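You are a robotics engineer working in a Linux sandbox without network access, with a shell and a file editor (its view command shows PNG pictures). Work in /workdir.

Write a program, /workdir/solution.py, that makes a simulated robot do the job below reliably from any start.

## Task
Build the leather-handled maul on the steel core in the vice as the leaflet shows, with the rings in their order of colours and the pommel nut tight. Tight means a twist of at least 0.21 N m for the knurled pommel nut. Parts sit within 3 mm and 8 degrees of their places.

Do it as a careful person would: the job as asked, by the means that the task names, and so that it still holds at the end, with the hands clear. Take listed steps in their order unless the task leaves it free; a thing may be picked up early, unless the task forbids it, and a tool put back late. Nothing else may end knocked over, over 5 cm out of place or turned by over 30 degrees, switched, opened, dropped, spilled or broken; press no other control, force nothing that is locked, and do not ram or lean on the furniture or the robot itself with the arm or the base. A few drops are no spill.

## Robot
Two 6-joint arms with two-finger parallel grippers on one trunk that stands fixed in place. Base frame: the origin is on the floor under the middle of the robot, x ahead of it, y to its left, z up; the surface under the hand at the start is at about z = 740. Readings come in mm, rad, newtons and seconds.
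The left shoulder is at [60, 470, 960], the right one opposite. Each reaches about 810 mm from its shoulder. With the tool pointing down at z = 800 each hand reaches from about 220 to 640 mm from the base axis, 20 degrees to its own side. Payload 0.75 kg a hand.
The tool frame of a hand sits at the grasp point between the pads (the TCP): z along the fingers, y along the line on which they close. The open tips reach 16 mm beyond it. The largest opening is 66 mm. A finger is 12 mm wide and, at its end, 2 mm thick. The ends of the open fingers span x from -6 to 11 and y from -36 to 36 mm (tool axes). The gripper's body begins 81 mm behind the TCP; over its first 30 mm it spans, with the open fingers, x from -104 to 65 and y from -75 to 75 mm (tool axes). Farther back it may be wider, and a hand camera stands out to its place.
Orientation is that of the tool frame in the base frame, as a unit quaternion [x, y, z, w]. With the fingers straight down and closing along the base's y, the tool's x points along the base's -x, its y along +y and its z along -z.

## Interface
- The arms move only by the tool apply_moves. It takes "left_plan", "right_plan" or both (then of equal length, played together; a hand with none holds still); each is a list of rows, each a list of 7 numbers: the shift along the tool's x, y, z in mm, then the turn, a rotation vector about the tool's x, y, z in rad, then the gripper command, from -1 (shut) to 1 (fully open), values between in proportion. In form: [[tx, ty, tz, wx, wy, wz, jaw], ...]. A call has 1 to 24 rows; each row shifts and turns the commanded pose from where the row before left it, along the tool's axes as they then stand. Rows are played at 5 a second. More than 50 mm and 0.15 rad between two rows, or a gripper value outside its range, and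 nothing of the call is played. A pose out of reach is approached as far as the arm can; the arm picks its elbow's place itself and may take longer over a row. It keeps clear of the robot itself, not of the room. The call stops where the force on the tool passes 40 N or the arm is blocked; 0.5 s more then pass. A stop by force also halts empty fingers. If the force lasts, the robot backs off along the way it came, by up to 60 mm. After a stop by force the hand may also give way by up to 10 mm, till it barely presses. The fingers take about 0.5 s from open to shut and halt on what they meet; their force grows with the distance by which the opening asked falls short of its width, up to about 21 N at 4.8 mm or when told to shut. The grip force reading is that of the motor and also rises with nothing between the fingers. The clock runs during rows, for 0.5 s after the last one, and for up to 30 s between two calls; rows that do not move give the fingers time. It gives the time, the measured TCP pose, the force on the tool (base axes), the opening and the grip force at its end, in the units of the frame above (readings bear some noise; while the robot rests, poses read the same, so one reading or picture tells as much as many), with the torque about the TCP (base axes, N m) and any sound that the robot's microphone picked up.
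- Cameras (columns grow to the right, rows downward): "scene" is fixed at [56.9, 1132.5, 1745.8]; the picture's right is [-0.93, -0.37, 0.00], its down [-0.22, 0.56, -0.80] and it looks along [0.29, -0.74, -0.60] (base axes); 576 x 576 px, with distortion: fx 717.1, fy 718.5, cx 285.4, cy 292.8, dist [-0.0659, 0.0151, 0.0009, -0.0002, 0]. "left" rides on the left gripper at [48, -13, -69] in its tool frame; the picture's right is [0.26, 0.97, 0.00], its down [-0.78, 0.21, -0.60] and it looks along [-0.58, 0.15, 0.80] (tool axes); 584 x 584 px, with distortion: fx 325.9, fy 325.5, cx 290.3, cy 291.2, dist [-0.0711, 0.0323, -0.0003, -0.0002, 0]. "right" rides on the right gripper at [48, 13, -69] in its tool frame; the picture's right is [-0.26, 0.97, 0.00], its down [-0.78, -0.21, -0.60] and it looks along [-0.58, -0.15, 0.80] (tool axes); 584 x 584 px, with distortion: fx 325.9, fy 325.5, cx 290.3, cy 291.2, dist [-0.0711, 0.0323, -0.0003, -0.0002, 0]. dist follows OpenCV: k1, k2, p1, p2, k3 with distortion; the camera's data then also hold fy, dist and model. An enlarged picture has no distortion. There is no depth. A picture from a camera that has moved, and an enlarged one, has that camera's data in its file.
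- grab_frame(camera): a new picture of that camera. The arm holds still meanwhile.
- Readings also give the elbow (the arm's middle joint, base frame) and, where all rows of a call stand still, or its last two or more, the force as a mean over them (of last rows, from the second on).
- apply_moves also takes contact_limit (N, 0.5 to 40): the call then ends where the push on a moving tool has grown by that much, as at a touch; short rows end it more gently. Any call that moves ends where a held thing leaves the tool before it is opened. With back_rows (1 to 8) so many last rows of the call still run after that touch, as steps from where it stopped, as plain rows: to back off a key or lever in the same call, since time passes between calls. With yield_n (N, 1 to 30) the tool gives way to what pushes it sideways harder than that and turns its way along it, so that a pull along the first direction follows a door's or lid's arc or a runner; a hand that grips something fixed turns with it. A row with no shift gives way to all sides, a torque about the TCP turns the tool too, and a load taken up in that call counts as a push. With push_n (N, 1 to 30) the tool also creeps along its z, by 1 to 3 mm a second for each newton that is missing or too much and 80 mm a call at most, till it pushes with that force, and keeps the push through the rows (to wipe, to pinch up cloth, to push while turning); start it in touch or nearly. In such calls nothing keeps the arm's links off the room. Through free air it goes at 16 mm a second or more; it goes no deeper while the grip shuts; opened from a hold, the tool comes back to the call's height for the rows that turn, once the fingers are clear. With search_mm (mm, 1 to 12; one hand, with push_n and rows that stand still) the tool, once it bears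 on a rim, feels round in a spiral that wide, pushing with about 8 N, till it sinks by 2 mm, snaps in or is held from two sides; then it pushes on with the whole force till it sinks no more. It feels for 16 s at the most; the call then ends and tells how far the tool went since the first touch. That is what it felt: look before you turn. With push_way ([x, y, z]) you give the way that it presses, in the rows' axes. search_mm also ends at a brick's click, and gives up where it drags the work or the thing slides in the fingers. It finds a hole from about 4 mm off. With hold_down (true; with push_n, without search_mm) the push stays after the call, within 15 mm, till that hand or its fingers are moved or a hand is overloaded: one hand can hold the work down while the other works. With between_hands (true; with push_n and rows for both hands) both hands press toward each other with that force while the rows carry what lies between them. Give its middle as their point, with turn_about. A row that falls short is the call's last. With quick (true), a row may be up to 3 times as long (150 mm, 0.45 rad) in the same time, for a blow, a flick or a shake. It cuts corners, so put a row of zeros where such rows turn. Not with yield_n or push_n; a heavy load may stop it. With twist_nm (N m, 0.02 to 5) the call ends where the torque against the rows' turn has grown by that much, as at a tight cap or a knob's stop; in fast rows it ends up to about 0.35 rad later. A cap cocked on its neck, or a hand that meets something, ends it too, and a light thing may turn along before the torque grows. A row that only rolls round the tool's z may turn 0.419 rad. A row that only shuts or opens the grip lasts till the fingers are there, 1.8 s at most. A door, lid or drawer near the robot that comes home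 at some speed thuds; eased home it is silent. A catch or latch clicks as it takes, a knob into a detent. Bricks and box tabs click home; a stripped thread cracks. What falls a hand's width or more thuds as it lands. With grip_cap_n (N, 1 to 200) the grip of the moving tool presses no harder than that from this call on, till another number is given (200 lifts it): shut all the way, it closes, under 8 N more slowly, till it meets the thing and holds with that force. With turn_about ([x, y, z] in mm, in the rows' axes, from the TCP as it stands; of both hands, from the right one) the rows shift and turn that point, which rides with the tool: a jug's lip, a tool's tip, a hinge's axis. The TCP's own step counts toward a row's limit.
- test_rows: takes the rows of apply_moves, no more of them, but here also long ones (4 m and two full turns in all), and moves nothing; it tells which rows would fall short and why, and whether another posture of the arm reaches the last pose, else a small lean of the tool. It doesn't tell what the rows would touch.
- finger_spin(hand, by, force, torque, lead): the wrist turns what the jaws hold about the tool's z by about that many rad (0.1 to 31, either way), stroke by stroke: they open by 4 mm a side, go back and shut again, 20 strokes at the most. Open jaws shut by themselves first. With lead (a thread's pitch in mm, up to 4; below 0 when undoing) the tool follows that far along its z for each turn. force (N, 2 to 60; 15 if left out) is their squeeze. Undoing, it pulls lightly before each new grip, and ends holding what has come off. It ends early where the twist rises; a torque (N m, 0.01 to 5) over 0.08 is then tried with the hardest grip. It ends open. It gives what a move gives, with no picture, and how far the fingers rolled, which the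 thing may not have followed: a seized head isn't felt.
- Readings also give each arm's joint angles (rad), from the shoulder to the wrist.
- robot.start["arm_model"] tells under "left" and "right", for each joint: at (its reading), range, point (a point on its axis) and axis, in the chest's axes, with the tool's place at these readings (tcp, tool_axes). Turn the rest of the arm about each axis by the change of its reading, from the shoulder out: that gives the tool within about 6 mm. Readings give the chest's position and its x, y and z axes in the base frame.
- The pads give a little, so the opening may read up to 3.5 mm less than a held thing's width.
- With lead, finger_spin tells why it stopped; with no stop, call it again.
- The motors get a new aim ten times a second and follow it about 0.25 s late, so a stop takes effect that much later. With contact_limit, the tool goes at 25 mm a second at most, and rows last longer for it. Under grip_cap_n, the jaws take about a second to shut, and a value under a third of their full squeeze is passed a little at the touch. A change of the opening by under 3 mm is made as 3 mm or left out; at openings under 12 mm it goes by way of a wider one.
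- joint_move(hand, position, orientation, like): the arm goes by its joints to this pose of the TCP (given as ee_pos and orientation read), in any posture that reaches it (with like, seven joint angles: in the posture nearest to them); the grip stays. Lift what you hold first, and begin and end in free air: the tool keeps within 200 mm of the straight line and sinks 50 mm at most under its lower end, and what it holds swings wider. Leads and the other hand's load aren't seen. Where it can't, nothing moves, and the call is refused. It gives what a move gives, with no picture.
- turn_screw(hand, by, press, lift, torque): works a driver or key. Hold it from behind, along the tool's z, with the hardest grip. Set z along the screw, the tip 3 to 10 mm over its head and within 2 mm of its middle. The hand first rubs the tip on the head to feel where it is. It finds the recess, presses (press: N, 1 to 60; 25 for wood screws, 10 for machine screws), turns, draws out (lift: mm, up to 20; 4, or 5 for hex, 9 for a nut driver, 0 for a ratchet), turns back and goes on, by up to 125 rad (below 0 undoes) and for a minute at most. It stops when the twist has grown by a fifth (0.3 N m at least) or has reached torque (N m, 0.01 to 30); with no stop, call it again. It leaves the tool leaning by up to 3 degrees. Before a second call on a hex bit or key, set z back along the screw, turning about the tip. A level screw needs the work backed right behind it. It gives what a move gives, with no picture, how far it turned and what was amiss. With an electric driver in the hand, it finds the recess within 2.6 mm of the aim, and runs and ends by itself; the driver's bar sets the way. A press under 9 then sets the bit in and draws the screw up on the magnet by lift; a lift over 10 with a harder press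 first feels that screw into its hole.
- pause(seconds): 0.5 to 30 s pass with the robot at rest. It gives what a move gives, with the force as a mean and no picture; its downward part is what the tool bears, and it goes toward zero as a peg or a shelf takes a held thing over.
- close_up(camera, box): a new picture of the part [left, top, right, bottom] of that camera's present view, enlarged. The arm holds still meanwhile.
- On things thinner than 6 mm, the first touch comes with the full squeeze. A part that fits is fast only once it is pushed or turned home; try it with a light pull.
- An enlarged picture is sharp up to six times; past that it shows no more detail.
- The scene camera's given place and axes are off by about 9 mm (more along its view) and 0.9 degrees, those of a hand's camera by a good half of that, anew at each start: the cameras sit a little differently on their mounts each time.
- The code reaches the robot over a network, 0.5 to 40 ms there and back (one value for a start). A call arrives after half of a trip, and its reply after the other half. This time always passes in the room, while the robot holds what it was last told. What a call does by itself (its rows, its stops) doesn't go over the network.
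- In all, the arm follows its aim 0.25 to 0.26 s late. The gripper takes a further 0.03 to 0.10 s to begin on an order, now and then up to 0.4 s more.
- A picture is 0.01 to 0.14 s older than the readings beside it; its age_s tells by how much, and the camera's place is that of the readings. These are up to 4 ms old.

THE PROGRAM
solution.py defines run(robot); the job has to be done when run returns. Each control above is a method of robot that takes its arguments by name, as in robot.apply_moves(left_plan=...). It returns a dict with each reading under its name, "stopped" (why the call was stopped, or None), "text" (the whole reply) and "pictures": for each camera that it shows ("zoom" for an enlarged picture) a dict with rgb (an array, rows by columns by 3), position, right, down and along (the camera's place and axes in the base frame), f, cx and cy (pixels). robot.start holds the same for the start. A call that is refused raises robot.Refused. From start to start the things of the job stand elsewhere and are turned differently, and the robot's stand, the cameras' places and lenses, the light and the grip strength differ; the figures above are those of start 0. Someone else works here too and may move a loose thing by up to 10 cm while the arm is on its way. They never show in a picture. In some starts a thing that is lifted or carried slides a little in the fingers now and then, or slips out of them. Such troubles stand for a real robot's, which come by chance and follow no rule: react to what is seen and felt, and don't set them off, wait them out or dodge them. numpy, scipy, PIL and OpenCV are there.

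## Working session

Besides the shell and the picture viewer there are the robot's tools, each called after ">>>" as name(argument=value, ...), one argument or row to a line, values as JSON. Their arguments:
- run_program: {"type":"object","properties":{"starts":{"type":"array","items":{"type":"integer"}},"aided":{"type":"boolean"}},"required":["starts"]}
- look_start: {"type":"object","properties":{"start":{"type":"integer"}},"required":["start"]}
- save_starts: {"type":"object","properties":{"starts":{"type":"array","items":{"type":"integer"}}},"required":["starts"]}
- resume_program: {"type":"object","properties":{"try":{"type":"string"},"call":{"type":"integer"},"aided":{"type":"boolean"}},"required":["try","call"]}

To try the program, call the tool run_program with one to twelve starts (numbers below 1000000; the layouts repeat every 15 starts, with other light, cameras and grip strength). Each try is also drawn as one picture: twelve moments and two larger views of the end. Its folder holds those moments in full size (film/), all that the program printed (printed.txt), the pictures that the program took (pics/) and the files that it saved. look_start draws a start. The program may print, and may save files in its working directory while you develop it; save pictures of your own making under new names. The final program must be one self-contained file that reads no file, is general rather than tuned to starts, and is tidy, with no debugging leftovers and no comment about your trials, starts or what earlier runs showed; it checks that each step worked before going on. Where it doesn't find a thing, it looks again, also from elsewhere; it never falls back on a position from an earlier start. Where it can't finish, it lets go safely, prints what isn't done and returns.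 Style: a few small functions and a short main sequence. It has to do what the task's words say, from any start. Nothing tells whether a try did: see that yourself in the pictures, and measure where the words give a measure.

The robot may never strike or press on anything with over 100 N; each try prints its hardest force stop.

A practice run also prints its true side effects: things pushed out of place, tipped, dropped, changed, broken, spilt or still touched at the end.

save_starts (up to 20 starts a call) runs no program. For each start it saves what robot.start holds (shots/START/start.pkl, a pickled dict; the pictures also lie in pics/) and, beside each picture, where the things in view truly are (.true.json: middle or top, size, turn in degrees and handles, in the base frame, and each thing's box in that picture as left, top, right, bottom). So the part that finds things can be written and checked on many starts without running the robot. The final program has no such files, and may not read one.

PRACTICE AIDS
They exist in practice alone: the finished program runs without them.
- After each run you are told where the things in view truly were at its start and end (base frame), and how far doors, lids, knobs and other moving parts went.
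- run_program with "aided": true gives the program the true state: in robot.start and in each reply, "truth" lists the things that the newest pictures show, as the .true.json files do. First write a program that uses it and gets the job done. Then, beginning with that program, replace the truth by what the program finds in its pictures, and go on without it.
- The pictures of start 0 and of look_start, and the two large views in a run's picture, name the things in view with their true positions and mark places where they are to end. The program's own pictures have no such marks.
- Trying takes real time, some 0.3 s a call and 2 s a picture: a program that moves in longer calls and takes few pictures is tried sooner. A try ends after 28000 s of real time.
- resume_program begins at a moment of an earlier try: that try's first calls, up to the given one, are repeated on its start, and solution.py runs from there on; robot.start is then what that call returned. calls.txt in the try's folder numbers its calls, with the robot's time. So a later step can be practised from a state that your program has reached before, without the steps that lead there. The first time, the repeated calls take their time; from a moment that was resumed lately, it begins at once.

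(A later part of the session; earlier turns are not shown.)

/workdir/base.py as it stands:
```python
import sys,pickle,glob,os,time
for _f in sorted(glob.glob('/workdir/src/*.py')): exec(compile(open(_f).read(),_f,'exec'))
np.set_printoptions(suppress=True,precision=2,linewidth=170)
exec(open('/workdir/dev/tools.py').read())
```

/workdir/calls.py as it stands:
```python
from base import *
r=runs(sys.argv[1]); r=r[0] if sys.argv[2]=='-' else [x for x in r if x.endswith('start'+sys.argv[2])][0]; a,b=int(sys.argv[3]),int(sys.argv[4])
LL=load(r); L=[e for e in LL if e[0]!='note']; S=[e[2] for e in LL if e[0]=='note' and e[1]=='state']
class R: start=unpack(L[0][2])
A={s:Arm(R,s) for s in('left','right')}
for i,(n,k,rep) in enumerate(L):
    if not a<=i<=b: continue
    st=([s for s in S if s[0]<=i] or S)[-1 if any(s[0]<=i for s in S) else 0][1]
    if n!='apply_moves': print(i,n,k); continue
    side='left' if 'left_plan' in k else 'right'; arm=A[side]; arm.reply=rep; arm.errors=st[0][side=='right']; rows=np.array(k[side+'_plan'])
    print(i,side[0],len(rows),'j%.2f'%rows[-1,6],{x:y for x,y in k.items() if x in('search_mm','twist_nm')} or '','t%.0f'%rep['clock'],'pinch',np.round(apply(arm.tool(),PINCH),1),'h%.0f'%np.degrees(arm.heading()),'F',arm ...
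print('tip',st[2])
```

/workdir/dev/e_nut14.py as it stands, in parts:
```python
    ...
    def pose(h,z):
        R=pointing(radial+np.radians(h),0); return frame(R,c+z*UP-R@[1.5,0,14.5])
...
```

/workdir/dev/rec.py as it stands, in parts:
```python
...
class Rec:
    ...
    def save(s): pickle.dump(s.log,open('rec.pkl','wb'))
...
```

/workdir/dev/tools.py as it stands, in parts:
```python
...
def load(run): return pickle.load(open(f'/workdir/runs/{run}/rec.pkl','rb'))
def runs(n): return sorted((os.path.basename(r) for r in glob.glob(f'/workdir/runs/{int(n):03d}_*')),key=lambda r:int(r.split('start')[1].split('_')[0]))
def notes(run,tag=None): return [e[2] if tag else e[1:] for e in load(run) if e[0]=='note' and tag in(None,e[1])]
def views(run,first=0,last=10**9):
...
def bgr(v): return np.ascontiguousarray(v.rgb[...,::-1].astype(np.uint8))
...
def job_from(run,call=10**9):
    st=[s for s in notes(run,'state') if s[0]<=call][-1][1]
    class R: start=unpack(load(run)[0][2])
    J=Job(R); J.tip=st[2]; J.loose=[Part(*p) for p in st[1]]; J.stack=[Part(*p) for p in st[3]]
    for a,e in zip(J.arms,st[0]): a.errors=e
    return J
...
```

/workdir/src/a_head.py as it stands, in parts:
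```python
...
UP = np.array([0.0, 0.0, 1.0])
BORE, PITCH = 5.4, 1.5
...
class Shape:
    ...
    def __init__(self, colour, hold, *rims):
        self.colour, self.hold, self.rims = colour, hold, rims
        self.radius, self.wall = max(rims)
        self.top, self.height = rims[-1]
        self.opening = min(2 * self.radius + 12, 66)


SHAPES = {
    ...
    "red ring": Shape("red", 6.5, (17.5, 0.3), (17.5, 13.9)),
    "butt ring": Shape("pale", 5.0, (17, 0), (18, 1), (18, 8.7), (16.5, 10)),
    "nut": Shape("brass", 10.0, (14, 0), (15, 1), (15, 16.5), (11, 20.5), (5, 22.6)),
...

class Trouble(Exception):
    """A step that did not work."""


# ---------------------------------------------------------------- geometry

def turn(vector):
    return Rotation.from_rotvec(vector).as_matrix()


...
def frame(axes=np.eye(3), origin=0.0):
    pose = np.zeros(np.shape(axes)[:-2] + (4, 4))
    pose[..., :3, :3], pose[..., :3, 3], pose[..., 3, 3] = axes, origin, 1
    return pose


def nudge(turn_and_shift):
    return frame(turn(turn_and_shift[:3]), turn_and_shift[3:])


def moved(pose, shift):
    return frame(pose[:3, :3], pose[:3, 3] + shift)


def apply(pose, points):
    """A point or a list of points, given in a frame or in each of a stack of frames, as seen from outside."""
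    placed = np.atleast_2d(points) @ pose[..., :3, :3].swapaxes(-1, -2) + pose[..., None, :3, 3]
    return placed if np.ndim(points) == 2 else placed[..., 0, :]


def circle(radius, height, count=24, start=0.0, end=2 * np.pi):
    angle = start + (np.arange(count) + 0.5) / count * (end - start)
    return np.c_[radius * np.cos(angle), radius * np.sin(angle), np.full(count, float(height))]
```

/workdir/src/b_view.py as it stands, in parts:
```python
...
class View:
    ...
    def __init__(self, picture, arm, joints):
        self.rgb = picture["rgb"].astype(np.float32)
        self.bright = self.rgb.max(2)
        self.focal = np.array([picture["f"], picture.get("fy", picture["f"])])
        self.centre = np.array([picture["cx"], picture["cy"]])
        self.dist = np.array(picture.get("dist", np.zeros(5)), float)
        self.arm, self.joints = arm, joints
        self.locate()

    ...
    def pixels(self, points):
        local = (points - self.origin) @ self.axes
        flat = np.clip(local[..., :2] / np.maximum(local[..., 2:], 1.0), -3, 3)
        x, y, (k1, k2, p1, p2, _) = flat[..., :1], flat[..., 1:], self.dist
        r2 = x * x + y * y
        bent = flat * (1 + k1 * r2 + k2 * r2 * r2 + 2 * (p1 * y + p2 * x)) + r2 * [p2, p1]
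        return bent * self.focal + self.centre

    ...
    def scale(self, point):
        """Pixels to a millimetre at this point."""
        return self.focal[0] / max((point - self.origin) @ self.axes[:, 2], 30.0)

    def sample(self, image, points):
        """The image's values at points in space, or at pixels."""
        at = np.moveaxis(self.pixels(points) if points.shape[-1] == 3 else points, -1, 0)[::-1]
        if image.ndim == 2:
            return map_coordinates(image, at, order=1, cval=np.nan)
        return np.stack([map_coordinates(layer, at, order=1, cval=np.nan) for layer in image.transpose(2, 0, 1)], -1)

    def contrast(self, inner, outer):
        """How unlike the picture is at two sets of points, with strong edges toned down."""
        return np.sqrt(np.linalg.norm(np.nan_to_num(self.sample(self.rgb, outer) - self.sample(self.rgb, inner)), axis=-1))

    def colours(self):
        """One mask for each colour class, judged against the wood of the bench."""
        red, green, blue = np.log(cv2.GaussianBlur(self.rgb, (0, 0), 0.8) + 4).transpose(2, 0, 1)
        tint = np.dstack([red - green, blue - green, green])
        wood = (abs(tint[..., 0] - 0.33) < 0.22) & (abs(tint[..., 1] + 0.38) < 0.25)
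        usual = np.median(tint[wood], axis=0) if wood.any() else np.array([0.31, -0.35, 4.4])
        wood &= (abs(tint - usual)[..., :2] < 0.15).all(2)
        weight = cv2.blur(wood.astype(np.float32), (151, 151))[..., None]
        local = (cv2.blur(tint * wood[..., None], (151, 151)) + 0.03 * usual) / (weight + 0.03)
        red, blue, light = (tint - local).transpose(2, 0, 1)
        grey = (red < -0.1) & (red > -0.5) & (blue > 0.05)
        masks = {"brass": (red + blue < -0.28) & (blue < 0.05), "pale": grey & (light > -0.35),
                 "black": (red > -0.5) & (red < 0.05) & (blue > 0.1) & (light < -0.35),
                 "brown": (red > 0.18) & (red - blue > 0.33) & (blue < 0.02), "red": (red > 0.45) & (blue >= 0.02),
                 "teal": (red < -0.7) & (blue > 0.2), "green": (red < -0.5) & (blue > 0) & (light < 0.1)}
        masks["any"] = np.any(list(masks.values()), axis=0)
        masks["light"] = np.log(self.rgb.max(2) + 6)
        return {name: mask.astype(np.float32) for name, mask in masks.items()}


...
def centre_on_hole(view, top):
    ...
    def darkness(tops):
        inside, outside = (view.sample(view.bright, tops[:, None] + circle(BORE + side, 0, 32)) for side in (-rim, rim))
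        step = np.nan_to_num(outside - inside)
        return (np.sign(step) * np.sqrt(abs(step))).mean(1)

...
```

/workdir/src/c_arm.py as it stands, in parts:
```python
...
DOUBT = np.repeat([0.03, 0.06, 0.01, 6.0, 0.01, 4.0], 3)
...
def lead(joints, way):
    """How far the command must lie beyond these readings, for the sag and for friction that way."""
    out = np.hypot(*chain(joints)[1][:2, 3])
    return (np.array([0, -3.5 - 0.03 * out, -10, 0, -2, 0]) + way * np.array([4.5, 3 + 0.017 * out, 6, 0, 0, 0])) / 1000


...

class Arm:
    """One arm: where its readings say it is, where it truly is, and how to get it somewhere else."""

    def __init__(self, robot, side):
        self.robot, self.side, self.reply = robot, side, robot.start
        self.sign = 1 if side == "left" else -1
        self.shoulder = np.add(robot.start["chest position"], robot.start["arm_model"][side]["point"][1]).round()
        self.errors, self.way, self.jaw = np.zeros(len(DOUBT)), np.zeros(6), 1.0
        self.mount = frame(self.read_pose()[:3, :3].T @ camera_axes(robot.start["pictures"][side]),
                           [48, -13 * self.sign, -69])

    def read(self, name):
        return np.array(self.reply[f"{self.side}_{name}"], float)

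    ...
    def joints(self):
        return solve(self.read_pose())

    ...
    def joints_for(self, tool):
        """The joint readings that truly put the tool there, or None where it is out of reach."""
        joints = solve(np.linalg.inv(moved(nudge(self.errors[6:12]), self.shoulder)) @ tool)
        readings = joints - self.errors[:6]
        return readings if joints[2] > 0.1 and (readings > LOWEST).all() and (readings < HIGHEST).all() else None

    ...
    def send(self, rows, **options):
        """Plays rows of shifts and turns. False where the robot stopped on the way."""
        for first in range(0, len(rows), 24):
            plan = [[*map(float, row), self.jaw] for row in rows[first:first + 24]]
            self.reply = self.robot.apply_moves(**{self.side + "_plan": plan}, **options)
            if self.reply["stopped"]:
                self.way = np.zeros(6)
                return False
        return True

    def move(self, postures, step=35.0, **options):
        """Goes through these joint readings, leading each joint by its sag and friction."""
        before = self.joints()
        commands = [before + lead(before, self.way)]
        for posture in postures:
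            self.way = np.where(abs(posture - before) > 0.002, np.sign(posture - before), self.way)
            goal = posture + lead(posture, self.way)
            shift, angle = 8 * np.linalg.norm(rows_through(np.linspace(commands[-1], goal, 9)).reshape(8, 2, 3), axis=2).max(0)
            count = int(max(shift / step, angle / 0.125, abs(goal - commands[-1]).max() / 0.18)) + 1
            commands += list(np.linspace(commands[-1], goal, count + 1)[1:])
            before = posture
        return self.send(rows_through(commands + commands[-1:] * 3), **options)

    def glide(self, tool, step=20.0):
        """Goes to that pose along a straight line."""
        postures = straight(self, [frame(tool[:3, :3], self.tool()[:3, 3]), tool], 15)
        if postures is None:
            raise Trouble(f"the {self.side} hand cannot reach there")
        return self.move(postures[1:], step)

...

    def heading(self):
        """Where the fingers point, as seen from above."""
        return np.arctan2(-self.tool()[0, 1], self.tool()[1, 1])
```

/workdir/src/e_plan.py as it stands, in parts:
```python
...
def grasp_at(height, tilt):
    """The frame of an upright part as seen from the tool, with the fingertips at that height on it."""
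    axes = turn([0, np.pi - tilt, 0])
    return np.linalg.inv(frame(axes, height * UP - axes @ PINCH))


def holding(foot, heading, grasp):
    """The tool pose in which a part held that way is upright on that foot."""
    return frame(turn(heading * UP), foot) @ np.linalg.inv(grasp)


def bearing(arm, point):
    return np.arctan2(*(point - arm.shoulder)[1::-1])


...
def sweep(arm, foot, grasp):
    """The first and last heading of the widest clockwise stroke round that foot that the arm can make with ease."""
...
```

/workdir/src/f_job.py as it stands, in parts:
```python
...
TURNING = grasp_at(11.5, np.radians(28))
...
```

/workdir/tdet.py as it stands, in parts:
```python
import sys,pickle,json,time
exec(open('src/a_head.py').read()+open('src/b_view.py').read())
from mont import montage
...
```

```bash
cd /workdir; python brief.py 36
```

```text
== 036_start3 lifts 13
  #96 sight ferrule [-0.3  6.4] 2.2/2.0
  #96 TROUBLE ferrule  0 None
     moved: [('ferrule', [443, -194, 748], 0)]
  #204 grasp black ring [-1.1  0.1  0.6] 10deg 10.8
  #205 end black ring 7.7 
  #367 pull 5.0   #375 pull 2.1   turns 26 total 6.6 ['1.74', '1.74', '1.75', '0.44*', '0.40*', '0.43*']
== 036_start6 lifts 12
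  #52 sight washer [ 0.3 -0.3] 2.1/1.8
  #52 TROUBLE washer  0 None
     moved: [('washer', [580, 175, 744], 0)]
  #125 end washer 6.2 
  #128 seat washer [-0.3  1.3  0.3] 6.9
  #203 end brown ring 5.6 
  #302 grasp teal ring [-0.5  0.1 -0.3] 7deg 8.6
  #303 end teal ring 6.2 
  #397 pull 0.1   turns 22 total 6.1 ['1.92', '1.92', '1.92', '1.24*', '0.20*', '0.19*']
== 036_start7 lifts 12
  #71 room washer 0.7
  #219 end teal ring 5.9 
  #298 pull 0.3   turns 22 total 6.1 ['1.92', '1.92', '1.92', '1.25*', '0.20*', '0.19*']
== 036_start8 lifts 14
  #66 grasp washer [-0.9  0.1  0.2] 8deg 11.1
  #258 grasp black ring [-4.   0.3  0.9] 2deg 7.5
  #334 TROUBLE nut 0.0s after grip [321.  13. 759.] None
     moved: [('nut', [332, 67, 751], 0)]
  #398 grasp nut [-1.6  0.  -4.1] 3deg 10.2
  #405 pull 0.0   turns 26 total 6.1 ['1.66', '1.74', '1.74', '1.16*', '0.15*', '0.15*']
== 036_start9 lifts 13
  #69 grasp washer [ 1.7  0.5 -0.2] 11deg 11.2
  #245 grasp black ring [-1.6 -0.1  0.2] 9deg 11.6
  #290 grasp butt ring [-4.3  0.   3.9] 2deg 9.6
  #339 pull 0.1   turns 29 total 6.3 ['1.55', '0.28*', '0.60', '0.28*', '0.28*', '0.28*']
== 036_start10 lifts 14
  #51 sight washer [0.1 0.7] 3.0/2.7
  #51 TROUBLE washer  0 None
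     moved: [('washer', [340, -150, 744], 0)]
  #123 grasp washer [-2.2 -0.2 -0. ] 8deg 10.5
  #133 sight head [3.6 3.2] 10.2/3.5
  #141 grasp head [-4.4  0.2  0.6] 1deg 9.7
  #325 TROUBLE butt ring 5.3s after grip [376. -72. 967.] stopped in row 5 (right hand): the held thing left the tool; the comma
     moved: [('butt ring', [357, -161, 745], 180)]
  #386 TROUBLE butt ring 7.9s after grip [ 364. -131. 1050.] stopped in row 13 (right hand): the held thing left the tool; the comm
     moved: [('butt ring', [344, -153, 745], 180)]
  #475 pull 0.1   turns 22 total 6.1 ['1.92', '1.92', '1.92', '1.28*', '0.24*', '0.25*']
== 036_start11 lifts 13
  #187 grasp red ring [-1.1  0.1 -0.3] 7deg 8.7
  #223 TROUBLE black ring 0.0s after grip [253. -36. 766.] None
     moved: [('black ring', [208, -128, 747], 0)]
  #358 pull 0.1   turns 22 total 6.0 ['1.92', '1.92', '1.92', '1.18*', '0.14*', '0.13*']
== 036_start12 lifts 14
  #65 grasp washer [-0.4  0.2 -0.5] 8deg 9.9
  #346 pull 0.2   turns 22 total 6.1 ['1.92', '1.92', '1.92', '1.21*', '0.18*', '0.16*']
== 036_start13 lifts 13
  #213 grasp teal ring [-0.3  0.1 -4.3] 4deg 15.1
  #221 grasp teal ring [-1.5  0.1 -0.4] 9deg 10.9
  #305 TROUBLE nut 0.0s after grip [ 466. -167.  768.] None
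     moved: [('nut', [382, -154, 751], 0)]
  #375 pull 0.5   turns 22 total 6.1 ['1.92', '1.92', '1.92', '1.29*', '0.28*', '0.25*']Traceback (most recent call last):
  File "/workdir/brief.py", line 3, in <module>
    LL=load(r); N=[e[1:] for e in LL if e[0]=='note']; L=[e for e in LL if e[0]!='note']; T0={tuple(t['centre'][:2]) for t in L[0][2].get('truth',[])} | {tuple(t['centre'][:2]) for t in things(int(r.split('start')[1].split('_')[0])%15)}
  File "<string>", line 6, in load
FileNotFoundError: [Errno 2] No such file or directory: '/workdir/runs/036_start14/rec.pkl'
```

```bash
cd /workdir; ls runs/036_start14 runs/036_start14/pics | head -20; cat runs/036_start14/printed.txt; wc -l runs/036_start14/calls.txt; tail -8 runs/036_start14/calls.txt | cut -c1-260; sed -n 45,90p runs/036_start14/calls.txt | cut -c1-200; free -m
```

```text
runs/036_start14:
cal.pkl
calls.txt
film
film.png
pics
printed.txt
solution.py

runs/036_start14/pics:
000_left.json
000_left.png
000_right.json
000_right.png
000_scene.json
000_scene.png
005_left.json
005_left.png
008_left.json
008_left.png
Trouble: the washer cannot go on the core as it is held
Trouble: no hand can get at the washer
Trouble: the fingers did not close on the teal ring
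350 runs/036_start14/calls.txt
343 757.3 s apply_moves
344 758.9 s apply_moves
345 761.0 s apply_moves
346 765.7 s apply_moves
347 765.7 s close_up
348 767.5 s apply_moves
349 782.3 s apply_moves
350 782.3 s close_up
45 85.5 s grab_frame
46 89.5 s apply_moves
47 89.5 s grab_frame
48 93.0 s apply_moves
49 102.2 s apply_moves
50 107.4 s apply_moves
51 107.4 s close_up
52 110.4 s apply_moves
53 111.7 s apply_moves
54 113.0 s apply_moves
55 114.3 s apply_moves
56 115.6 s apply_moves
57 117.2 s apply_moves
58 119.3 s apply_moves
59 124.4 s apply_moves
60 124.5 s close_up
61 126.4 s apply_moves
62 127.7 s apply_moves
63 129.0 s apply_moves
64 130.3 s apply_moves
65 131.7 s apply_moves
66 133.0 s apply_moves
67 134.3 s apply_moves
68 146.8 s apply_moves
69 159.4 s apply_moves
70 159.4 s close_up
71 163.8 s apply_moves
72 167.3 s pause
73 167.3 s grab_frame
74 168.6 s apply_moves
75 170.7 s apply_moves
76 176.0 s apply_moves
77 177.6 s apply_moves
78 179.7 s apply_moves
79 179.7 s grab_frame
80 182.6 s apply_moves
81 182.6 s grab_frame
82 185.6 s apply_moves
83 185.6 s grab_frame
84 187.8 s apply_moves
85 187.8 s grab_frame
86 192.9 s apply_moves
87 192.9 s grab_frame
88 196.1 s apply_moves
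89 196.1 s grab_frame
90 201.4 s apply_moves
               total        used        free      shared  buff/cache   available
Mem:            3984         288        3762          13         115        3695
Swap:              0           0           0
```

View /workdir/runs/036_start14/film.png

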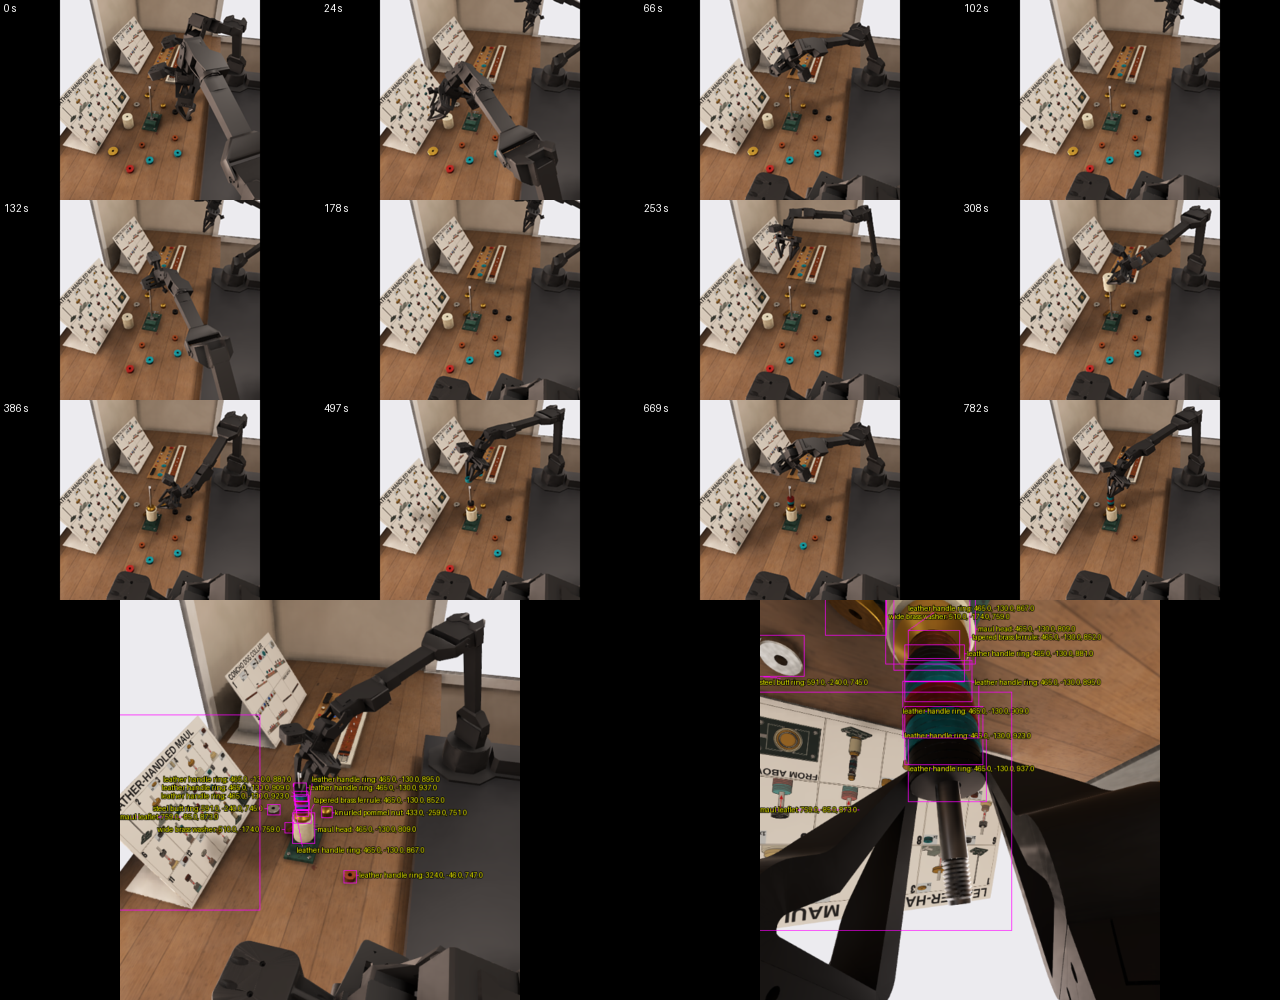

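```bash
cd /workdir; dmesg 2>/dev/null | tail -5; ls -l --time-style=full-iso runs/036_start*/printed.txt runs/036_start14/cal.pkl | cut -c30-; ls runs/036_start14/pics | grep png | sed -n 22,30p; ls runs/036_start14/pics | tail -4; ls -la runs/036_start13/rec.pkl; python - <<'E'
from PIL import Image; import glob
fs=sorted(glob.glob('/workdir/runs/036_start14/pics/*zoom*.png')); print([(f[-14:],Image.open(f).size) for f in fs[:4]])
im=Image.new('RGB',(1600,400))
for i,f in enumerate(fs[:3]+sorted(glob.glob('/workdir/runs/036_start14/pics/07*scene.png'))[:1]): im.paste(Image.open(f).resize((400,400)),(400*i,0))
im.save('/workdir/v/m.png')
E
```

```text
 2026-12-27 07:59:30.099532616 +0000 runs/036_start10/printed.txt
 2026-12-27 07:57:22.303436589 +0000 runs/036_start11/printed.txt
 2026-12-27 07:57:06.838164147 +0000 runs/036_start12/printed.txt
 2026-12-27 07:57:58.584337769 +0000 runs/036_start13/printed.txt
 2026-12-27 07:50:55.865865527 +0000 runs/036_start14/cal.pkl
 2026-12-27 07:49:44.984523219 +0000 runs/036_start14/printed.txt
 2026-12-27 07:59:20.653644530 +0000 runs/036_start3/printed.txt
 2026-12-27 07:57:51.363424824 +0000 runs/036_start6/printed.txt
 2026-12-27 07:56:43.143091699 +0000 runs/036_start7/printed.txt
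 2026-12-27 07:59:44.675538551 +0000 runs/036_start8/printed.txt
 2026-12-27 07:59:03.210670483 +0000 runs/036_start9/printed.txt
057_right.png
060_right.png
065_zoom.png
077_zoom.png
090_zoom.png
093_scene.png
100_left.png
102_left.png
104_left.png
392_zoom.json
392_zoom.png
395_zoom.json
395_zoom.png
-rw-r--r-- 1 agent agent 46531849 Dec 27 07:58 runs/036_start13/rec.pkl
[('s/065_zoom.png', (584, 584)), ('s/077_zoom.png', (584, 584)), ('s/090_zoom.png', (584, 584)), ('s/156_zoom.png', (584, 584))]
```

View /workdir/v/m.png

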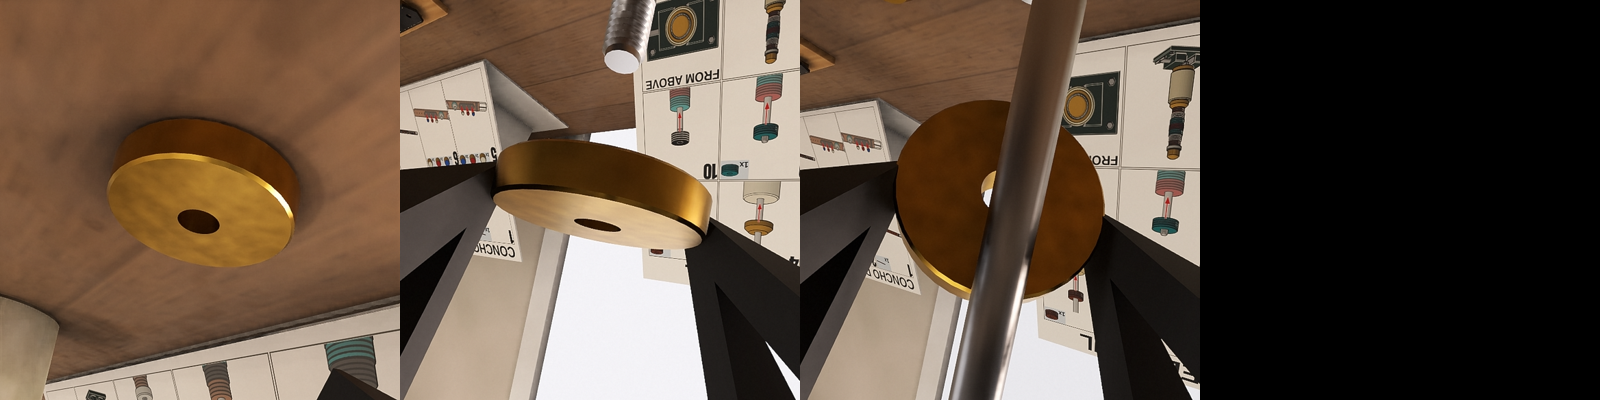

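```bash
cd /workdir; python calls.py 36 8 326 334; python calls.py 36 11 216 223; python calls.py 36 13 298 305; python calls.py 36 3 358 378; python calls.py 36 9 490 516
```

```text
326 l 3 j0.27  t731 pinch [ 255.2  470.9 1136.3] h-1 F [-1. -1. -1.] M [-0.01 -0.05  0.01] gap 42.1 g0  
327 l 24 j0.27  t737 pinch [332.2  36.5 817.7] h-96 F [-2.  3.  2.] M [-0.02  0.   -0.01] gap 42.1 g0  
328 l 1 j0.27  t738 pinch [332.3  36.3 817.8] h-96 F [-2.  2.  1.] M [0.05 0.06 0.  ] gap 42.1 g0  
329 close_up {'camera': 'left', 'box': [195, 10, 409, 224]}
330 l 8 j0.27  t741 pinch [328.5  10.9 757.9] h-95 F [-1.  3.  2.] M [ 0.01  0.05 -0.03] gap 42.1 g0  
331 l 4 j0.27  t743 pinch [328.7  10.2 756.1] h-96 F [-1.  3.  1.] M [0.02 0.04 0.02] gap 42.1 g0  
332 l 4 j0.27  t744 pinch [331.7  12.1 749.5] h-96 F [-2.  2.  0.] M [-0.04  0.02 -0.03] gap 42.1 g0  
333 l 4 j0.27  t746 pinch [330.3  10.2 749.6] h-95 F [ 0. -0.  1.] M [0.04 0.   0.02] gap 42.1 g0  
334 l 3 j-1.00  t748 pinch [328.5  10.7 748.4] h-96 F [ 0. -1.  1.] M [ 0.    0.01 -0.02] gap 0.0 g20  
tip [465.8   21.56 988.91]
216 l 4 j0.39  t500 pinch [ 259.6  460.6 1137.8] h2 F [ 2. -0.  2.] M [ 0.   -0.05  0.03] gap 46.3 g0  
217 r 3 j0.33  t501 pinch [ 256.9 -478.6 1133.3] h-3 F [ 0.  0. -0.] M [ 0.    0.   -0.01] gap 43.1 g0  
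218 r 24 j0.33  t506 pinch [271.5 -73.9 831.4] h124 F [-2. -2.  1.] M [-0.03  0.03 -0.03] gap 43.1 g0  
219 r 4 j0.33  t508 pinch [260.6 -62.6 813. ] h127 F [-1. -1.  1.] M [0.   0.06 0.  ] gap 43.1 g0  
220 close_up {'camera': 'right', 'box': [174, 15, 379, 221]}
221 r 8 j0.33  t510 pinch [241.6 -39.3 752.6] h127 F [-1. -1.  2.] M [-0.02  0.02  0.05] gap 43.1 g0  
222 r 4 j0.33  t512 pinch [241.7 -38.2 746.4] h127 F [-1. -2.  2.] M [-0.01  0.05  0.  ] gap 43.1 g0  
223 r 3 j-1.00  t513 pinch [242.2 -37.  746.3] h127 F [-0. -1.  1.] M [-0.04  0.08  0.  ] gap 0.0 g19  
tip [ 464.02 -134.39  988.65]
298 close_up {'camera': 'right', 'box': [183, 76, 377, 269]}
299 r 3 j0.27  t668 pinch [ 451.1  -49.  1020.6] h46 F [-0. -0. -2.] M [ 0.02 -0.02  0.05] gap 42.2 g0  
300 r 17 j0.27  t672 pinch [ 454.7 -184.4  824.9] h86 F [0. 0. 2.] M [-0.01  0.06 -0.01] gap 42.2 g0  
301 close_up {'camera': 'right', 'box': [168, 21, 370, 224]}
302 r 8 j0.27  t676 pinch [ 456.3 -164.1  757. ] h86 F [-2. -1.  2.] M [-0.02  0.07 -0.02] gap 42.2 g0  
303 r 4 j0.27  t677 pinch [ 456.5 -163.2  750.2] h86 F [1. 1. 2.] M [-0.01  0.05  0.02] gap 42.2 g0  
304 r 4 j0.27  t678 pinch [ 456.5 -165.5  749.3] h86 F [0. 1. 0.] M [ 0.03  0.06 -0.01] gap 42.2 g0  
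305 r 3 j-1.00  t680 pinch [ 455.5 -166.3  749. ] h86 F [0. 1. 1.] M [-0.01  0.02 -0.08] gap 0.0 g21  
tip [461.48 -36.63 988.98]
358 r 5 j-1.00  t850 pinch [329.4 -11.7 761.6] h84 F [ 2.  3. -5.] M [ 0.04 -0.02  0.04] gap 29.2 g32  
359 r 8 j-1.00  t852 pinch [326.4 -45.9 813.6] h83 F [ 2.  3. -3.] M [-0.05 -0.02 -0.02] gap 29.2 g32  
360 r 17 j-1.00  t856 pinch [ 472.8  -32.8 1024.4] h102 F [-6. -3. -2.] M [-0.06 -0.01 -0.04] gap 29.2 g31  
361 close_up {'camera': 'right', 'box': [161, 120, 404, 363]}
362 r 5 j-1.00  t859 pinch [ 466.5  -23.9 1004.7] h103 F [ 1. -0.  1.] M [-0.05  0.03  0.02] gap 29.2 g32  
363 r 4 j-1.00  t861 pinch [ 467.4  -26.6 1002.3] h103 F [-1.  0. -0.] M [-0.06  0.01 -0.03] gap 29.2 g32  
364 r 4 j-1.00  t862 pinch [ 468.2  -26.3 1002.6] h103 F [-2. -1. -1.] M [-0.02 -0.03  0.02] gap 29.2 g33  
365 r 3 j-1.00 {'search_mm': 4} t873 pinch [467.7 -27.7 996.2] h102 F [-2.  0. -2.] M [ 0.09  0.07 -0.03] gap 28.4 g32 stopped in row 3 (right hand): it sank and bears again, or is held from two sides; the commanded pose is now the measured one 
366 r 4 j-1.00 {'twist_nm': 0.26} t874 pinch [467.7 -27.6 996.2] h103 F [-2.  1. -2.] M [ 0.14  0.04 -0.09] gap 28.4 g32  
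367 r 4 j-1.00  t876 pinch [ 467.   -27.2 1001.2] h103 F [ 2.  1. -2.] M [ 0.   -0.02  0.07] gap 28.4 g32  
368 r 5 j-1.00  t877 pinch [ 467.4  -26.9 1010.6] h103 F [-0. -0. -4.] M [ 0.01  0.   -0.02] gap 28.4 g32  
369 r 4 j-1.00  t879 pinch [ 468.9  -27.6 1023.4] h102 F [-4. -3. -3.] M [ 0.01  0.   -0.05] gap 28.4 g32  
370 close_up {'camera': 'right', 'box': [159, 119, 405, 366]}
371 r 6 j-1.00  t882 pinch [ 468.3  -27.  1005.7] h102 F [0. 2. 0.] M [-0.05  0.06  0.01] gap 28.4 g32  
372 r 4 j-1.00  t883 pinch [ 468.9  -26.8 1004.1] h102 F [0. 0. 0.] M [-0.05  0.07  0.01] gap 28.4 g32  
373 r 3 j-1.00 {'search_mm': 4} t893 pinch [467.8 -26.6 996.5] h103 F [-4. -2. -2.] M [ 0.21 -0.06 -0.02] gap 28.8 g32 stopped in row 3 (right hand): it sank and bears again, or is held from two sides; the commanded pose is now the measured one 
374 r 4 j-1.00 {'twist_nm': 0.26} t894 pinch [467.8 -26.7 996.5] h103 F [-3. -1. -1.] M [ 0.18 -0.04 -0.01] gap 28.4 g32  
375 r 4 j-1.00  t896 pinch [466.5 -27.  998.5] h103 F [-1. -0. -3.] M [ 0.01 -0.01  0.  ] gap 28.4 g32  
376 r 4 j-1.00  t897 pinch [467.8 -26.3 996.6] h102 F [ 3. -0.  4.] M [-0.11  0.08  0.05] gap 28.4 g32  
377 r 3 j0.45  t899 pinch [467.7 -27.2 995.4] h103 F [-1. -1.  1.] M [ 0.04  0.02 -0.09] gap 47.5 g0  
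378 r 14 j0.45  t902 pinch [469. -27. 998.] h98 F [8. 5. 3.] M [-0.04  0.04  0.04] gap 47.5 g0  
tip [468.46 -28.07 989.15]
490 l 4 j0.45  t1174 pinch [465.   18.6 988.3] h-3 F [ 4. -7.  1.] M [-0.01  0.05  0.05] gap 47.5 g0  
491 l 3 j-1.00  t1175 pinch [464.7  17.1 988.3] h-3 F [ 6. -9.  0.] M [ 0.07 -0.03  0.02] gap 29.6 g22  
492 l 18 j-1.00 {'twist_nm': 0.26} t1177 pinch [462.2  18.  988.1] h-20 F [-1.  3.  0.] M [-0.08 -0.02  0.  ] gap 28.9 g22 stopped in row 5 (left hand): the torque grew by the amount asked; the commanded pose is now the measured one 
493 l 3 j0.45  t1179 pinch [462.6  19.6 990.9] h-19 F [-3.  4. -0.] M [ 0.02 -0.02 -0.04] gap 47.8 g0  
494 l 11 j0.45  t1182 pinch [463.8  14.4 982.4] h-4 F [-4.  6. -3.] M [-0.02 -0.06 -0.08] gap 47.8 g0  
495 l 4 j0.45  t1183 pinch [466.6  16.5 991. ] h-4 F [ 5. -7.  2.] M [0.02 0.02 0.04] gap 47.8 g0  
496 l 4 j0.45  t1185 pinch [463.   18.5 984.7] h-4 F [ 5. -7.  2.] M [ 0.07  0.04 -0.02] gap 47.8 g0  
497 l 4 j0.45  t1186 pinch [463.9  17.7 989.3] h-3 F [-4.  6. -1.] M [ 0.01 -0.04  0.01] gap 47.8 g0  
498 l 3 j-1.00  t1188 pinch [463.8  16.9 989.3] h-3 F [-3.  4.  1.] M [-0.13  0.06  0.07] gap 29.5 g22  
499 l 9 j-1.00 {'twist_nm': 0.26} t1191 pinch [464.2  17.1 989.3] h-38 F [ 4. -7.  2.] M [0.06 0.01 0.14] gap 29.5 g22  
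500 l 3 j0.45  t1192 pinch [464.7  18.7 987.9] h-38 F [ 3. -4.  1.] M [-0.01 -0.01  0.09] gap 47.5 g0  
501 l 11 j0.45  t1195 pinch [464.   16.3 988.3] h-4 F [-4.  6. -2.] M [ 0.01 -0.01 -0.05] gap 47.5 g0  
502 l 3 j-1.00  t1197 pinch [464.   16.7 988.3] h-4 F [-1.  2.  2.] M [ 0.02  0.11 -0.08] gap 29.6 g22  
503 l 18 j-1.00 {'twist_nm': 0.26} t1199 pinch [464.5  17.3 988.3] h-20 F [-2.  2. -4.] M [-0.08 -0.02  0.  ] gap 28.9 g22 stopped in row 4 (left hand): the torque grew by the amount asked; the commanded pose is now the measured one 
504 l 3 j0.45  t1200 pinch [464.9  18.7 990.6] h-19 F [-4.  5. -2.] M [-0.04 -0.01 -0.07] gap 47.8 g0  
505 l 11 j0.45  t1203 pinch [464.8  14.7 983. ] h-3 F [-4.  6. -2.] M [-0.05  0.01 -0.08] gap 47.8 g0  
506 l 4 j0.45  t1205 pinch [464.8  16.9 987.2] h-3 F [ 5. -7.  2.] M [ 0.04  0.07 -0.01] gap 47.8 g0  
507 l 3 j-1.00  t1206 pinch [464.6  17.  987.4] h-3 F [ 1. -2. -0.] M [-0.04 -0.12 -0.09] gap 29.6 g22  
508 l 9 j-1.00 {'twist_nm': 0.26} t1208 pinch [464.2  17.1 987.5] h-19 F [-3.  2.  0.] M [-0.02  0.01 -0.08] gap 28.9 g22 stopped in row 5 (left hand): the torque grew by the amount asked; the commanded pose is now the measured one 
509 l 3 j0.45  t1210 pinch [466.6  16.8 989.7] h-19 F [ 3. -2.  1.] M [ 0.04  0.05 -0.02] gap 47.8 g0  
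510 l 11 j0.45  t1212 pinch [462.6  16.6 982.7] h-3 F [-5.  6. -3.] M [-0.03  0.02 -0.04] gap 47.8 g0  
511 l 4 j0.45  t1214 pinch [465.   17.9 987.7] h-3 F [-5.  6. -2.] M [-0.08 -0.04  0.03] gap 47.8 g0  
512 l 3 j-1.00  t1216 pinch [465.3  17.1 987.9] h-3 F [-3.  3. -0.] M [-0.21 -0.01 -0.03] gap 29.6 g22  
513 l 9 j-1.00 {'twist_nm': 0.26} t1218 pinch [464.2  17.3 987.6] h-19 F [-2.  2. -3.] M [-0.12  0.04 -0.05] gap 28.8 g22 stopped in row 5 (left hand): the torque grew by the amount asked; the commanded pose is now the measured one 
514 l 3 j0.45  t1219 pinch [464.5  19.2 988.9] h-19 F [-4.  5. -2.] M [-0.01  0.03 -0.06] gap 47.8 g0  
515 l 3 j0.27  t1220 pinch [464.7  18.8 989.4] h-19 F [-3.  4. -1.] M [-0.01 -0.02  0.  ] gap 41.8 g0  
516 l 8 j0.27  t1223 pinch [ 445.2   23.7 1033.1] h-19 F [-1. -0. -3.] M [-0.05 -0.03  0.01] gap 41.8 g0  
tip [464.52  17.3  989.33]
```

```bash
cd /workdir; python - <<'E'
from base import *
r='036_start10'; S=[d[0] for d in notes(r,'sight') if d[1]=='butt ring']; print(S)
G=[d[0] for d in notes(r,'seat')][-2:]
A,V=views(r); V={v.call:v for v in V}
r2='036_start11'; S2=[d[0] for d in notes(r2,'seat')][-2:]; A2,V2=views(r2); V2={v.call:v for v in V2}
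ims=[bgr(V[c]) for c in S]+[bgr(V[G[0]]),bgr(V[G[1]]),bgr(V2[S2[0]])]
ims=[cv2.resize(i[90:-90,90:-90],(480,480),interpolation=cv2.INTER_CUBIC) for i in ims]
cv2.imwrite('v/m.png',np.vstack([np.hstack(ims[:3]),np.hstack(ims[3:6])]))
import collections
c=collections.Counter()
for n in (35,36):
  for r in runs(n):
    if r.endswith('14'): continue
    for e in load(r):
        if e[0]=='apply_moves':
            c[str(e[2].get('sound'))[:40]]+=1
            if e[2]['stopped']: c[e[2]['stopped'].split('):')[-1][:60]]+=1
print(c); print([k for k in e[2].keys()] if e[0]!='note' else '')
E
```

```text
[318, 380, 441]
Counter({'None': 4980, ' it sank and bears again, or is held from two sides; the com': 94, ' the torque grew by the amount asked; the commanded pose is ': 31, ' the held thing left the tool; the commanded pose is now the': 6})
['stopped', 'text', 'clock', 'left_ee_pos', 'left_orientation', 'left_ft_force', 'left_mean force', 'left_moment', 'left_finger_gap', 'left_grip_force', 'left_joint angles', 'left_elbow', 'right_ee_pos', 'right_orientation', 'right_ft_force', 'right_mean force', 'right_moment', 'right_finger_gap', 'right_grip_force', 'right_joint angles', 'right_elbow', "right joints allow a turn about the tool's z of", 'chest position', 'chest axes', 'truth', 'pictures']
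```

View /workdir/v/m.png

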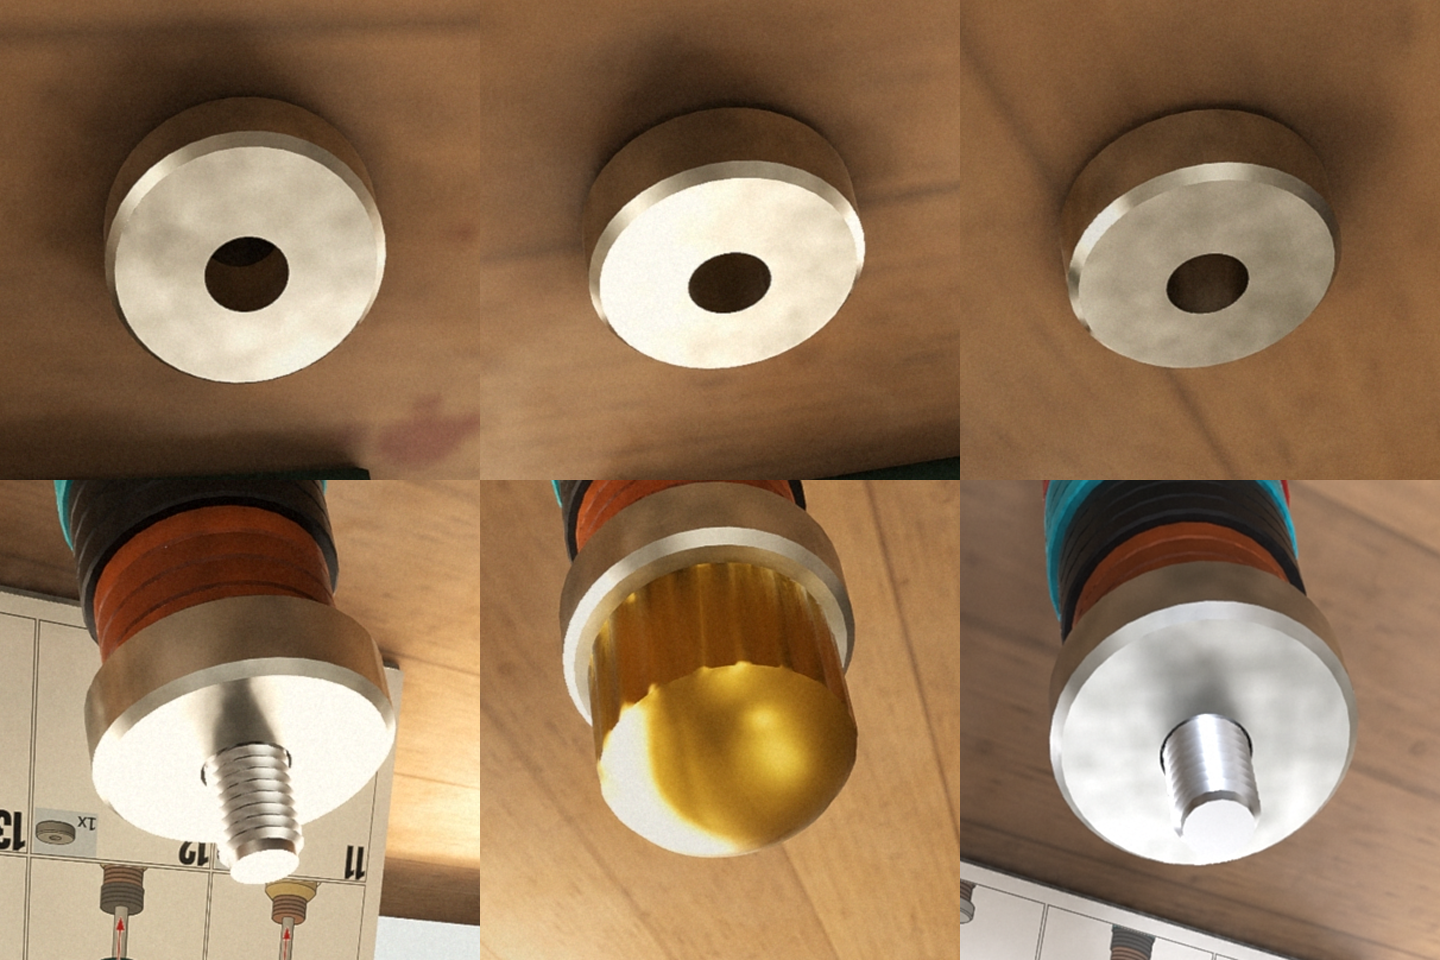

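```bash
cd /workdir; python - <<'E'
from base import *
r='036_start3'; J=job_from(r,365); L=[e for e in load(r) if e[0]!='note']; a=J.arms[1]; a.reply=L[365][2]
print([d for d in notes(r,'pick')][-1], a.joints())
for t in (20,30,40,50):
    g=grasp_at(10,np.radians(t)); print(t,np.degrees(sweep(a,J.tip+10*UP,g)).round(),np.degrees(sweep(a,J.tip,g)).round(),np.degrees(bearing(a,J.tip)).round(), a.joints_for(holding(J.tip,bearing(a,J.tip),g)))
print(np.degrees(sweep(a,J.tip,TURNING)), np.degrees(sweep(J.arms[0],J.tip,TURNING)))
tool=moved(a.tool(),-J.tip)
print([a.joints_for(frame(turn(-s*UP),J.tip)@tool) for s in(0,0.11,0.5,1)])
E
```

```text
(357, 'r', np.float64(-50.0), array([1.04, 0.  , 0.64]), np.float64(-0.8000000000000007)) [ 0.55  0.81  0.89  0.93  1.22 -1.52]
20 [62. 32.] [72. 22.] 47.0 [ 0.82  0.87  0.55  0.02  1.39 -0.05]
30 [97. -3.] [97. -3.] 47.0 [ 0.82  0.7   0.9   0.02  1.04 -0.04]
40 [102.  -8.] [102.  -8.] 47.0 [ 0.82  0.58  1.15  0.02  0.72 -0.04]
50 [102.  -8.] [47. 47.] 47.0 [ 0.82  0.51  1.35  0.02  0.42 -0.04]
[97.25 -2.75] [-50.65 -50.65]
[array([ 0.55,  0.81,  0.89,  0.93,  1.22, -1.52]), array([ 0.57,  0.75,  1.  ,  0.93,  1.09, -1.48]), array([ 0.66,  0.58,  1.28,  0.86,  0.66, -1.19]), array([ 0.84,  0.51,  1.39, -0.15,  0.35,  0.14])]
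```

```bash
cd /workdir; mkdir -p old; cp -r src old/src1; python - <<'E'
def sub(path,*pairs):
    s=open(path).read()
    for a,b in pairs:
        assert a in s,(path,a)
        s=s.replace(a,b)
    open(path,'w').write(s)
sub('src/a_head.py',
('''        self.opening = min(2 * self.radius + 12, 66)
''','''        self.opening = min(2 * self.radius + 12, 66)
        self.reversible = rims[0][0] == self.top
'''),
('(17, 0), (18, 1), (18, 8.7), (16.5, 10)','(16.7, 0), (18, 1.3), (18, 8.7), (16.7, 10)'),
('''def nudge(''','''def upright(foot):
    return frame(origin=foot)


def wrap(angle):
    return (angle + np.pi) % (2 * np.pi) - np.pi


def nudge('''),
('''class Trouble(Exception):
    """A step that did not work."""
''','''class Trouble(Exception):
    """A step that did not work."""


def expect(condition, trouble):
    if not condition:
        raise Trouble(trouble)
'''))
sub('src/b_view.py',
('''        self.rgb = picture["rgb"].astype(np.float32)
        self.bright = self.rgb.max(2)
''','''        self.rgb = np.asarray(picture["rgb"], np.uint8)
'''),
('''        if image.ndim == 2:
            return map_coordinates(image, at, order=1, cval=np.nan)
        return np.stack([map_coordinates(layer, at, order=1, cval=np.nan) for layer in image.transpose(2, 0, 1)], -1)
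''','''        layers = [map_coordinates(layer, at, np.float32, 1, cval=np.nan) for layer in np.atleast_3d(image).transpose(2, 0, 1)]
        return np.stack(layers, -1) if image.ndim == 3 else layers[0]
'''),
('cv2.GaussianBlur(self.rgb, (0, 0), 0.8)','cv2.GaussianBlur(np.float32(self.rgb), (0, 0), 0.8)'),
('np.log(self.rgb.max(2) + 6)','np.log(self.rgb.max(2) + 6.0)'),
('''        inside, outside = (view.sample(view.bright, tops[:, None] + circle(BORE + side, 0, 32)) for side in (-rim, rim))
''','''        inside, outside = (view.sample(view.rgb, tops[:, None] + circle(BORE + side, 0, 32)).max(2) for side in (-rim, rim))
'''))
sub('src/c_arm.py',
('''        self.errors, self.way, self.jaw = np.zeros(len(DOUBT)), np.zeros(6), 1.0
''','''        self.errors, self.way, self.jaw = np.zeros(len(DOUBT)), np.zeros(6), 1.0
        self.ahead = lead(self.joints(), self.way)
'''),
('''                self.way = np.zeros(6)
''','''                self.way, self.ahead = np.zeros((2, 6))
'''),
('''        commands = [before + lead(before, self.way)]
''','''        commands = [before + self.ahead]
'''),
('''            goal = posture + lead(posture, self.way)
''','''            self.ahead = lead(posture, self.way)
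            goal = posture + self.ahead
'''),
('''        if postures is None:
            raise Trouble(f"the {self.side} hand cannot reach there")
''','''        expect(postures, f"the {self.side} hand cannot reach there")
'''),
('''
    def heading(self):
        """Where the fingers point, as seen from above."""
        return np.arctan2(-self.tool()[0, 1], self.tool()[1, 1])
''',''),
('''class Arm:''','''def heading(tool):
    """Where the fingers point, as seen from above."""
    return np.arctan2(-tool[0, 1], tool[1, 1])


class Arm:'''))
E
cat > src/b_wfit.py <<'E'
def body(shape, count=36):
    """Points on the rims of a part, in its own frame."""
    return np.concatenate([circle(radius, height, count) for radius, height in shape.rims])


def resting(shape, axes):
    """The frame of a part turned that way that rests on a level plane, from the point of the plane under its middle."""
    lowest = (body(shape) @ axes[..., 2, :, None]).min(-2)
    return frame(axes, np.concatenate([-axes[..., :2, 2] * shape.height / 2, -lowest], -1))


def outline(view, shape, poses, blur):
    """Pixels just inside and just outside the part's outline, for each of its poses."""
    ways, rays = circle(1, 0, 120)[:, :2], circle(1, 0, 60)[:, :2]
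    rims = view.pixels(apply(poses, body(shape)))
    middles = rims.mean(1, keepdims=True)
    extent = ((rims - middles) @ ways.T).max(1)
    edge = middles + rays * (extent[:, None] / np.maximum(rays @ ways.T, 1e-3)).min(2)[..., None]
    side = max(1.2, blur * view.scale(poses[0, :3, 3])) * rays
    return edge - side, edge + side


def outline_score(view, shape, poses, blur):
    """How well the part's outline and the hole that faces the camera lie on edges of the picture, for each pose."""
    from_top = apply(np.linalg.inv(poses), view.origin)[:, 2] > shape.height / 2
    faces = poses @ upright(np.outer(from_top, shape.height * UP))
    hole = view.contrast(*(apply(faces, circle(BORE + way * max(blur, 0.5), 0)) for way in (-1, 1))).mean(1)
    return view.contrast(*outline(view, shape, poses, blur)).mean(1) + 0.3 * hole * ~(from_top & (shape.top < BORE))


def fit_outline(views, shape, pose, reach, shares=(0.6, 0.4, 0.15)):
    """The pose near this one that fits the pictures best. Reach: shifts along its axes and turns about x and y."""
    def changed(changes):
        axes, middle = turn(changes[:, 3:] @ np.eye(2, 3) * 0.03), shape.hold * UP
        return pose @ frame(axes, middle - axes @ middle + changes[:, :3])

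    def score(changes, blur):
        fit = np.mean([outline_score(view, shape, changed(changes), blur) for view in views], axis=0)
        return fit - 0.12 * np.log1p(changes ** 2).sum(1)

    dice, fits = np.random.default_rng(0), []
    for share in shares:
        changes = dice.normal(size=(240, 5)) * reach * share
        for blur in 2 * share * 0.7 ** np.arange(9):
            kept = changes[score(changes, blur).argsort()[-24:]]
            changes = np.r_[kept, kept[-6:].mean(0) + dice.normal(size=(140, 24)) @ (kept - kept.mean(0)) / 4.5]
        fits.append(kept[-1])
    return changed(np.array(fits))[score(np.array(fits), 0.25).argmax()]


def distinctness(views, shape, pose):
    """How many times better the outline fits in this pose than some way beside it."""
    poses = np.array([pose] + [moved(pose, shift) for shift in circle(9, 0, 12)])
    scores = np.mean([outline_score(view, shape, poses, 0.25) for view in views], axis=0)
    return scores[0] / max(np.median(scores[1:]), 1.0)


E
grep -n "bright\|\.foot\|Part(" src/d_survey.py
```

```text
16:        self.kind, self.shape, self.foot, self.sightings = kind, SHAPES[kind], foot, list(sightings)
36:        parts.append(Part(kind, np.median(feet[group], axis=0), [s for s, inside in zip(pool, group) if inside]))
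37:        pool = [s for s, foot in zip(pool, feet) if np.linalg.norm(foot - parts[-1].foot) > max(gate, 25)]
60:    start = np.concatenate([arm.errors / DOUBT for arm in arms] + [part.foot[:2] for part in parts])
64:        part.foot = np.r_[place, BENCH]
```

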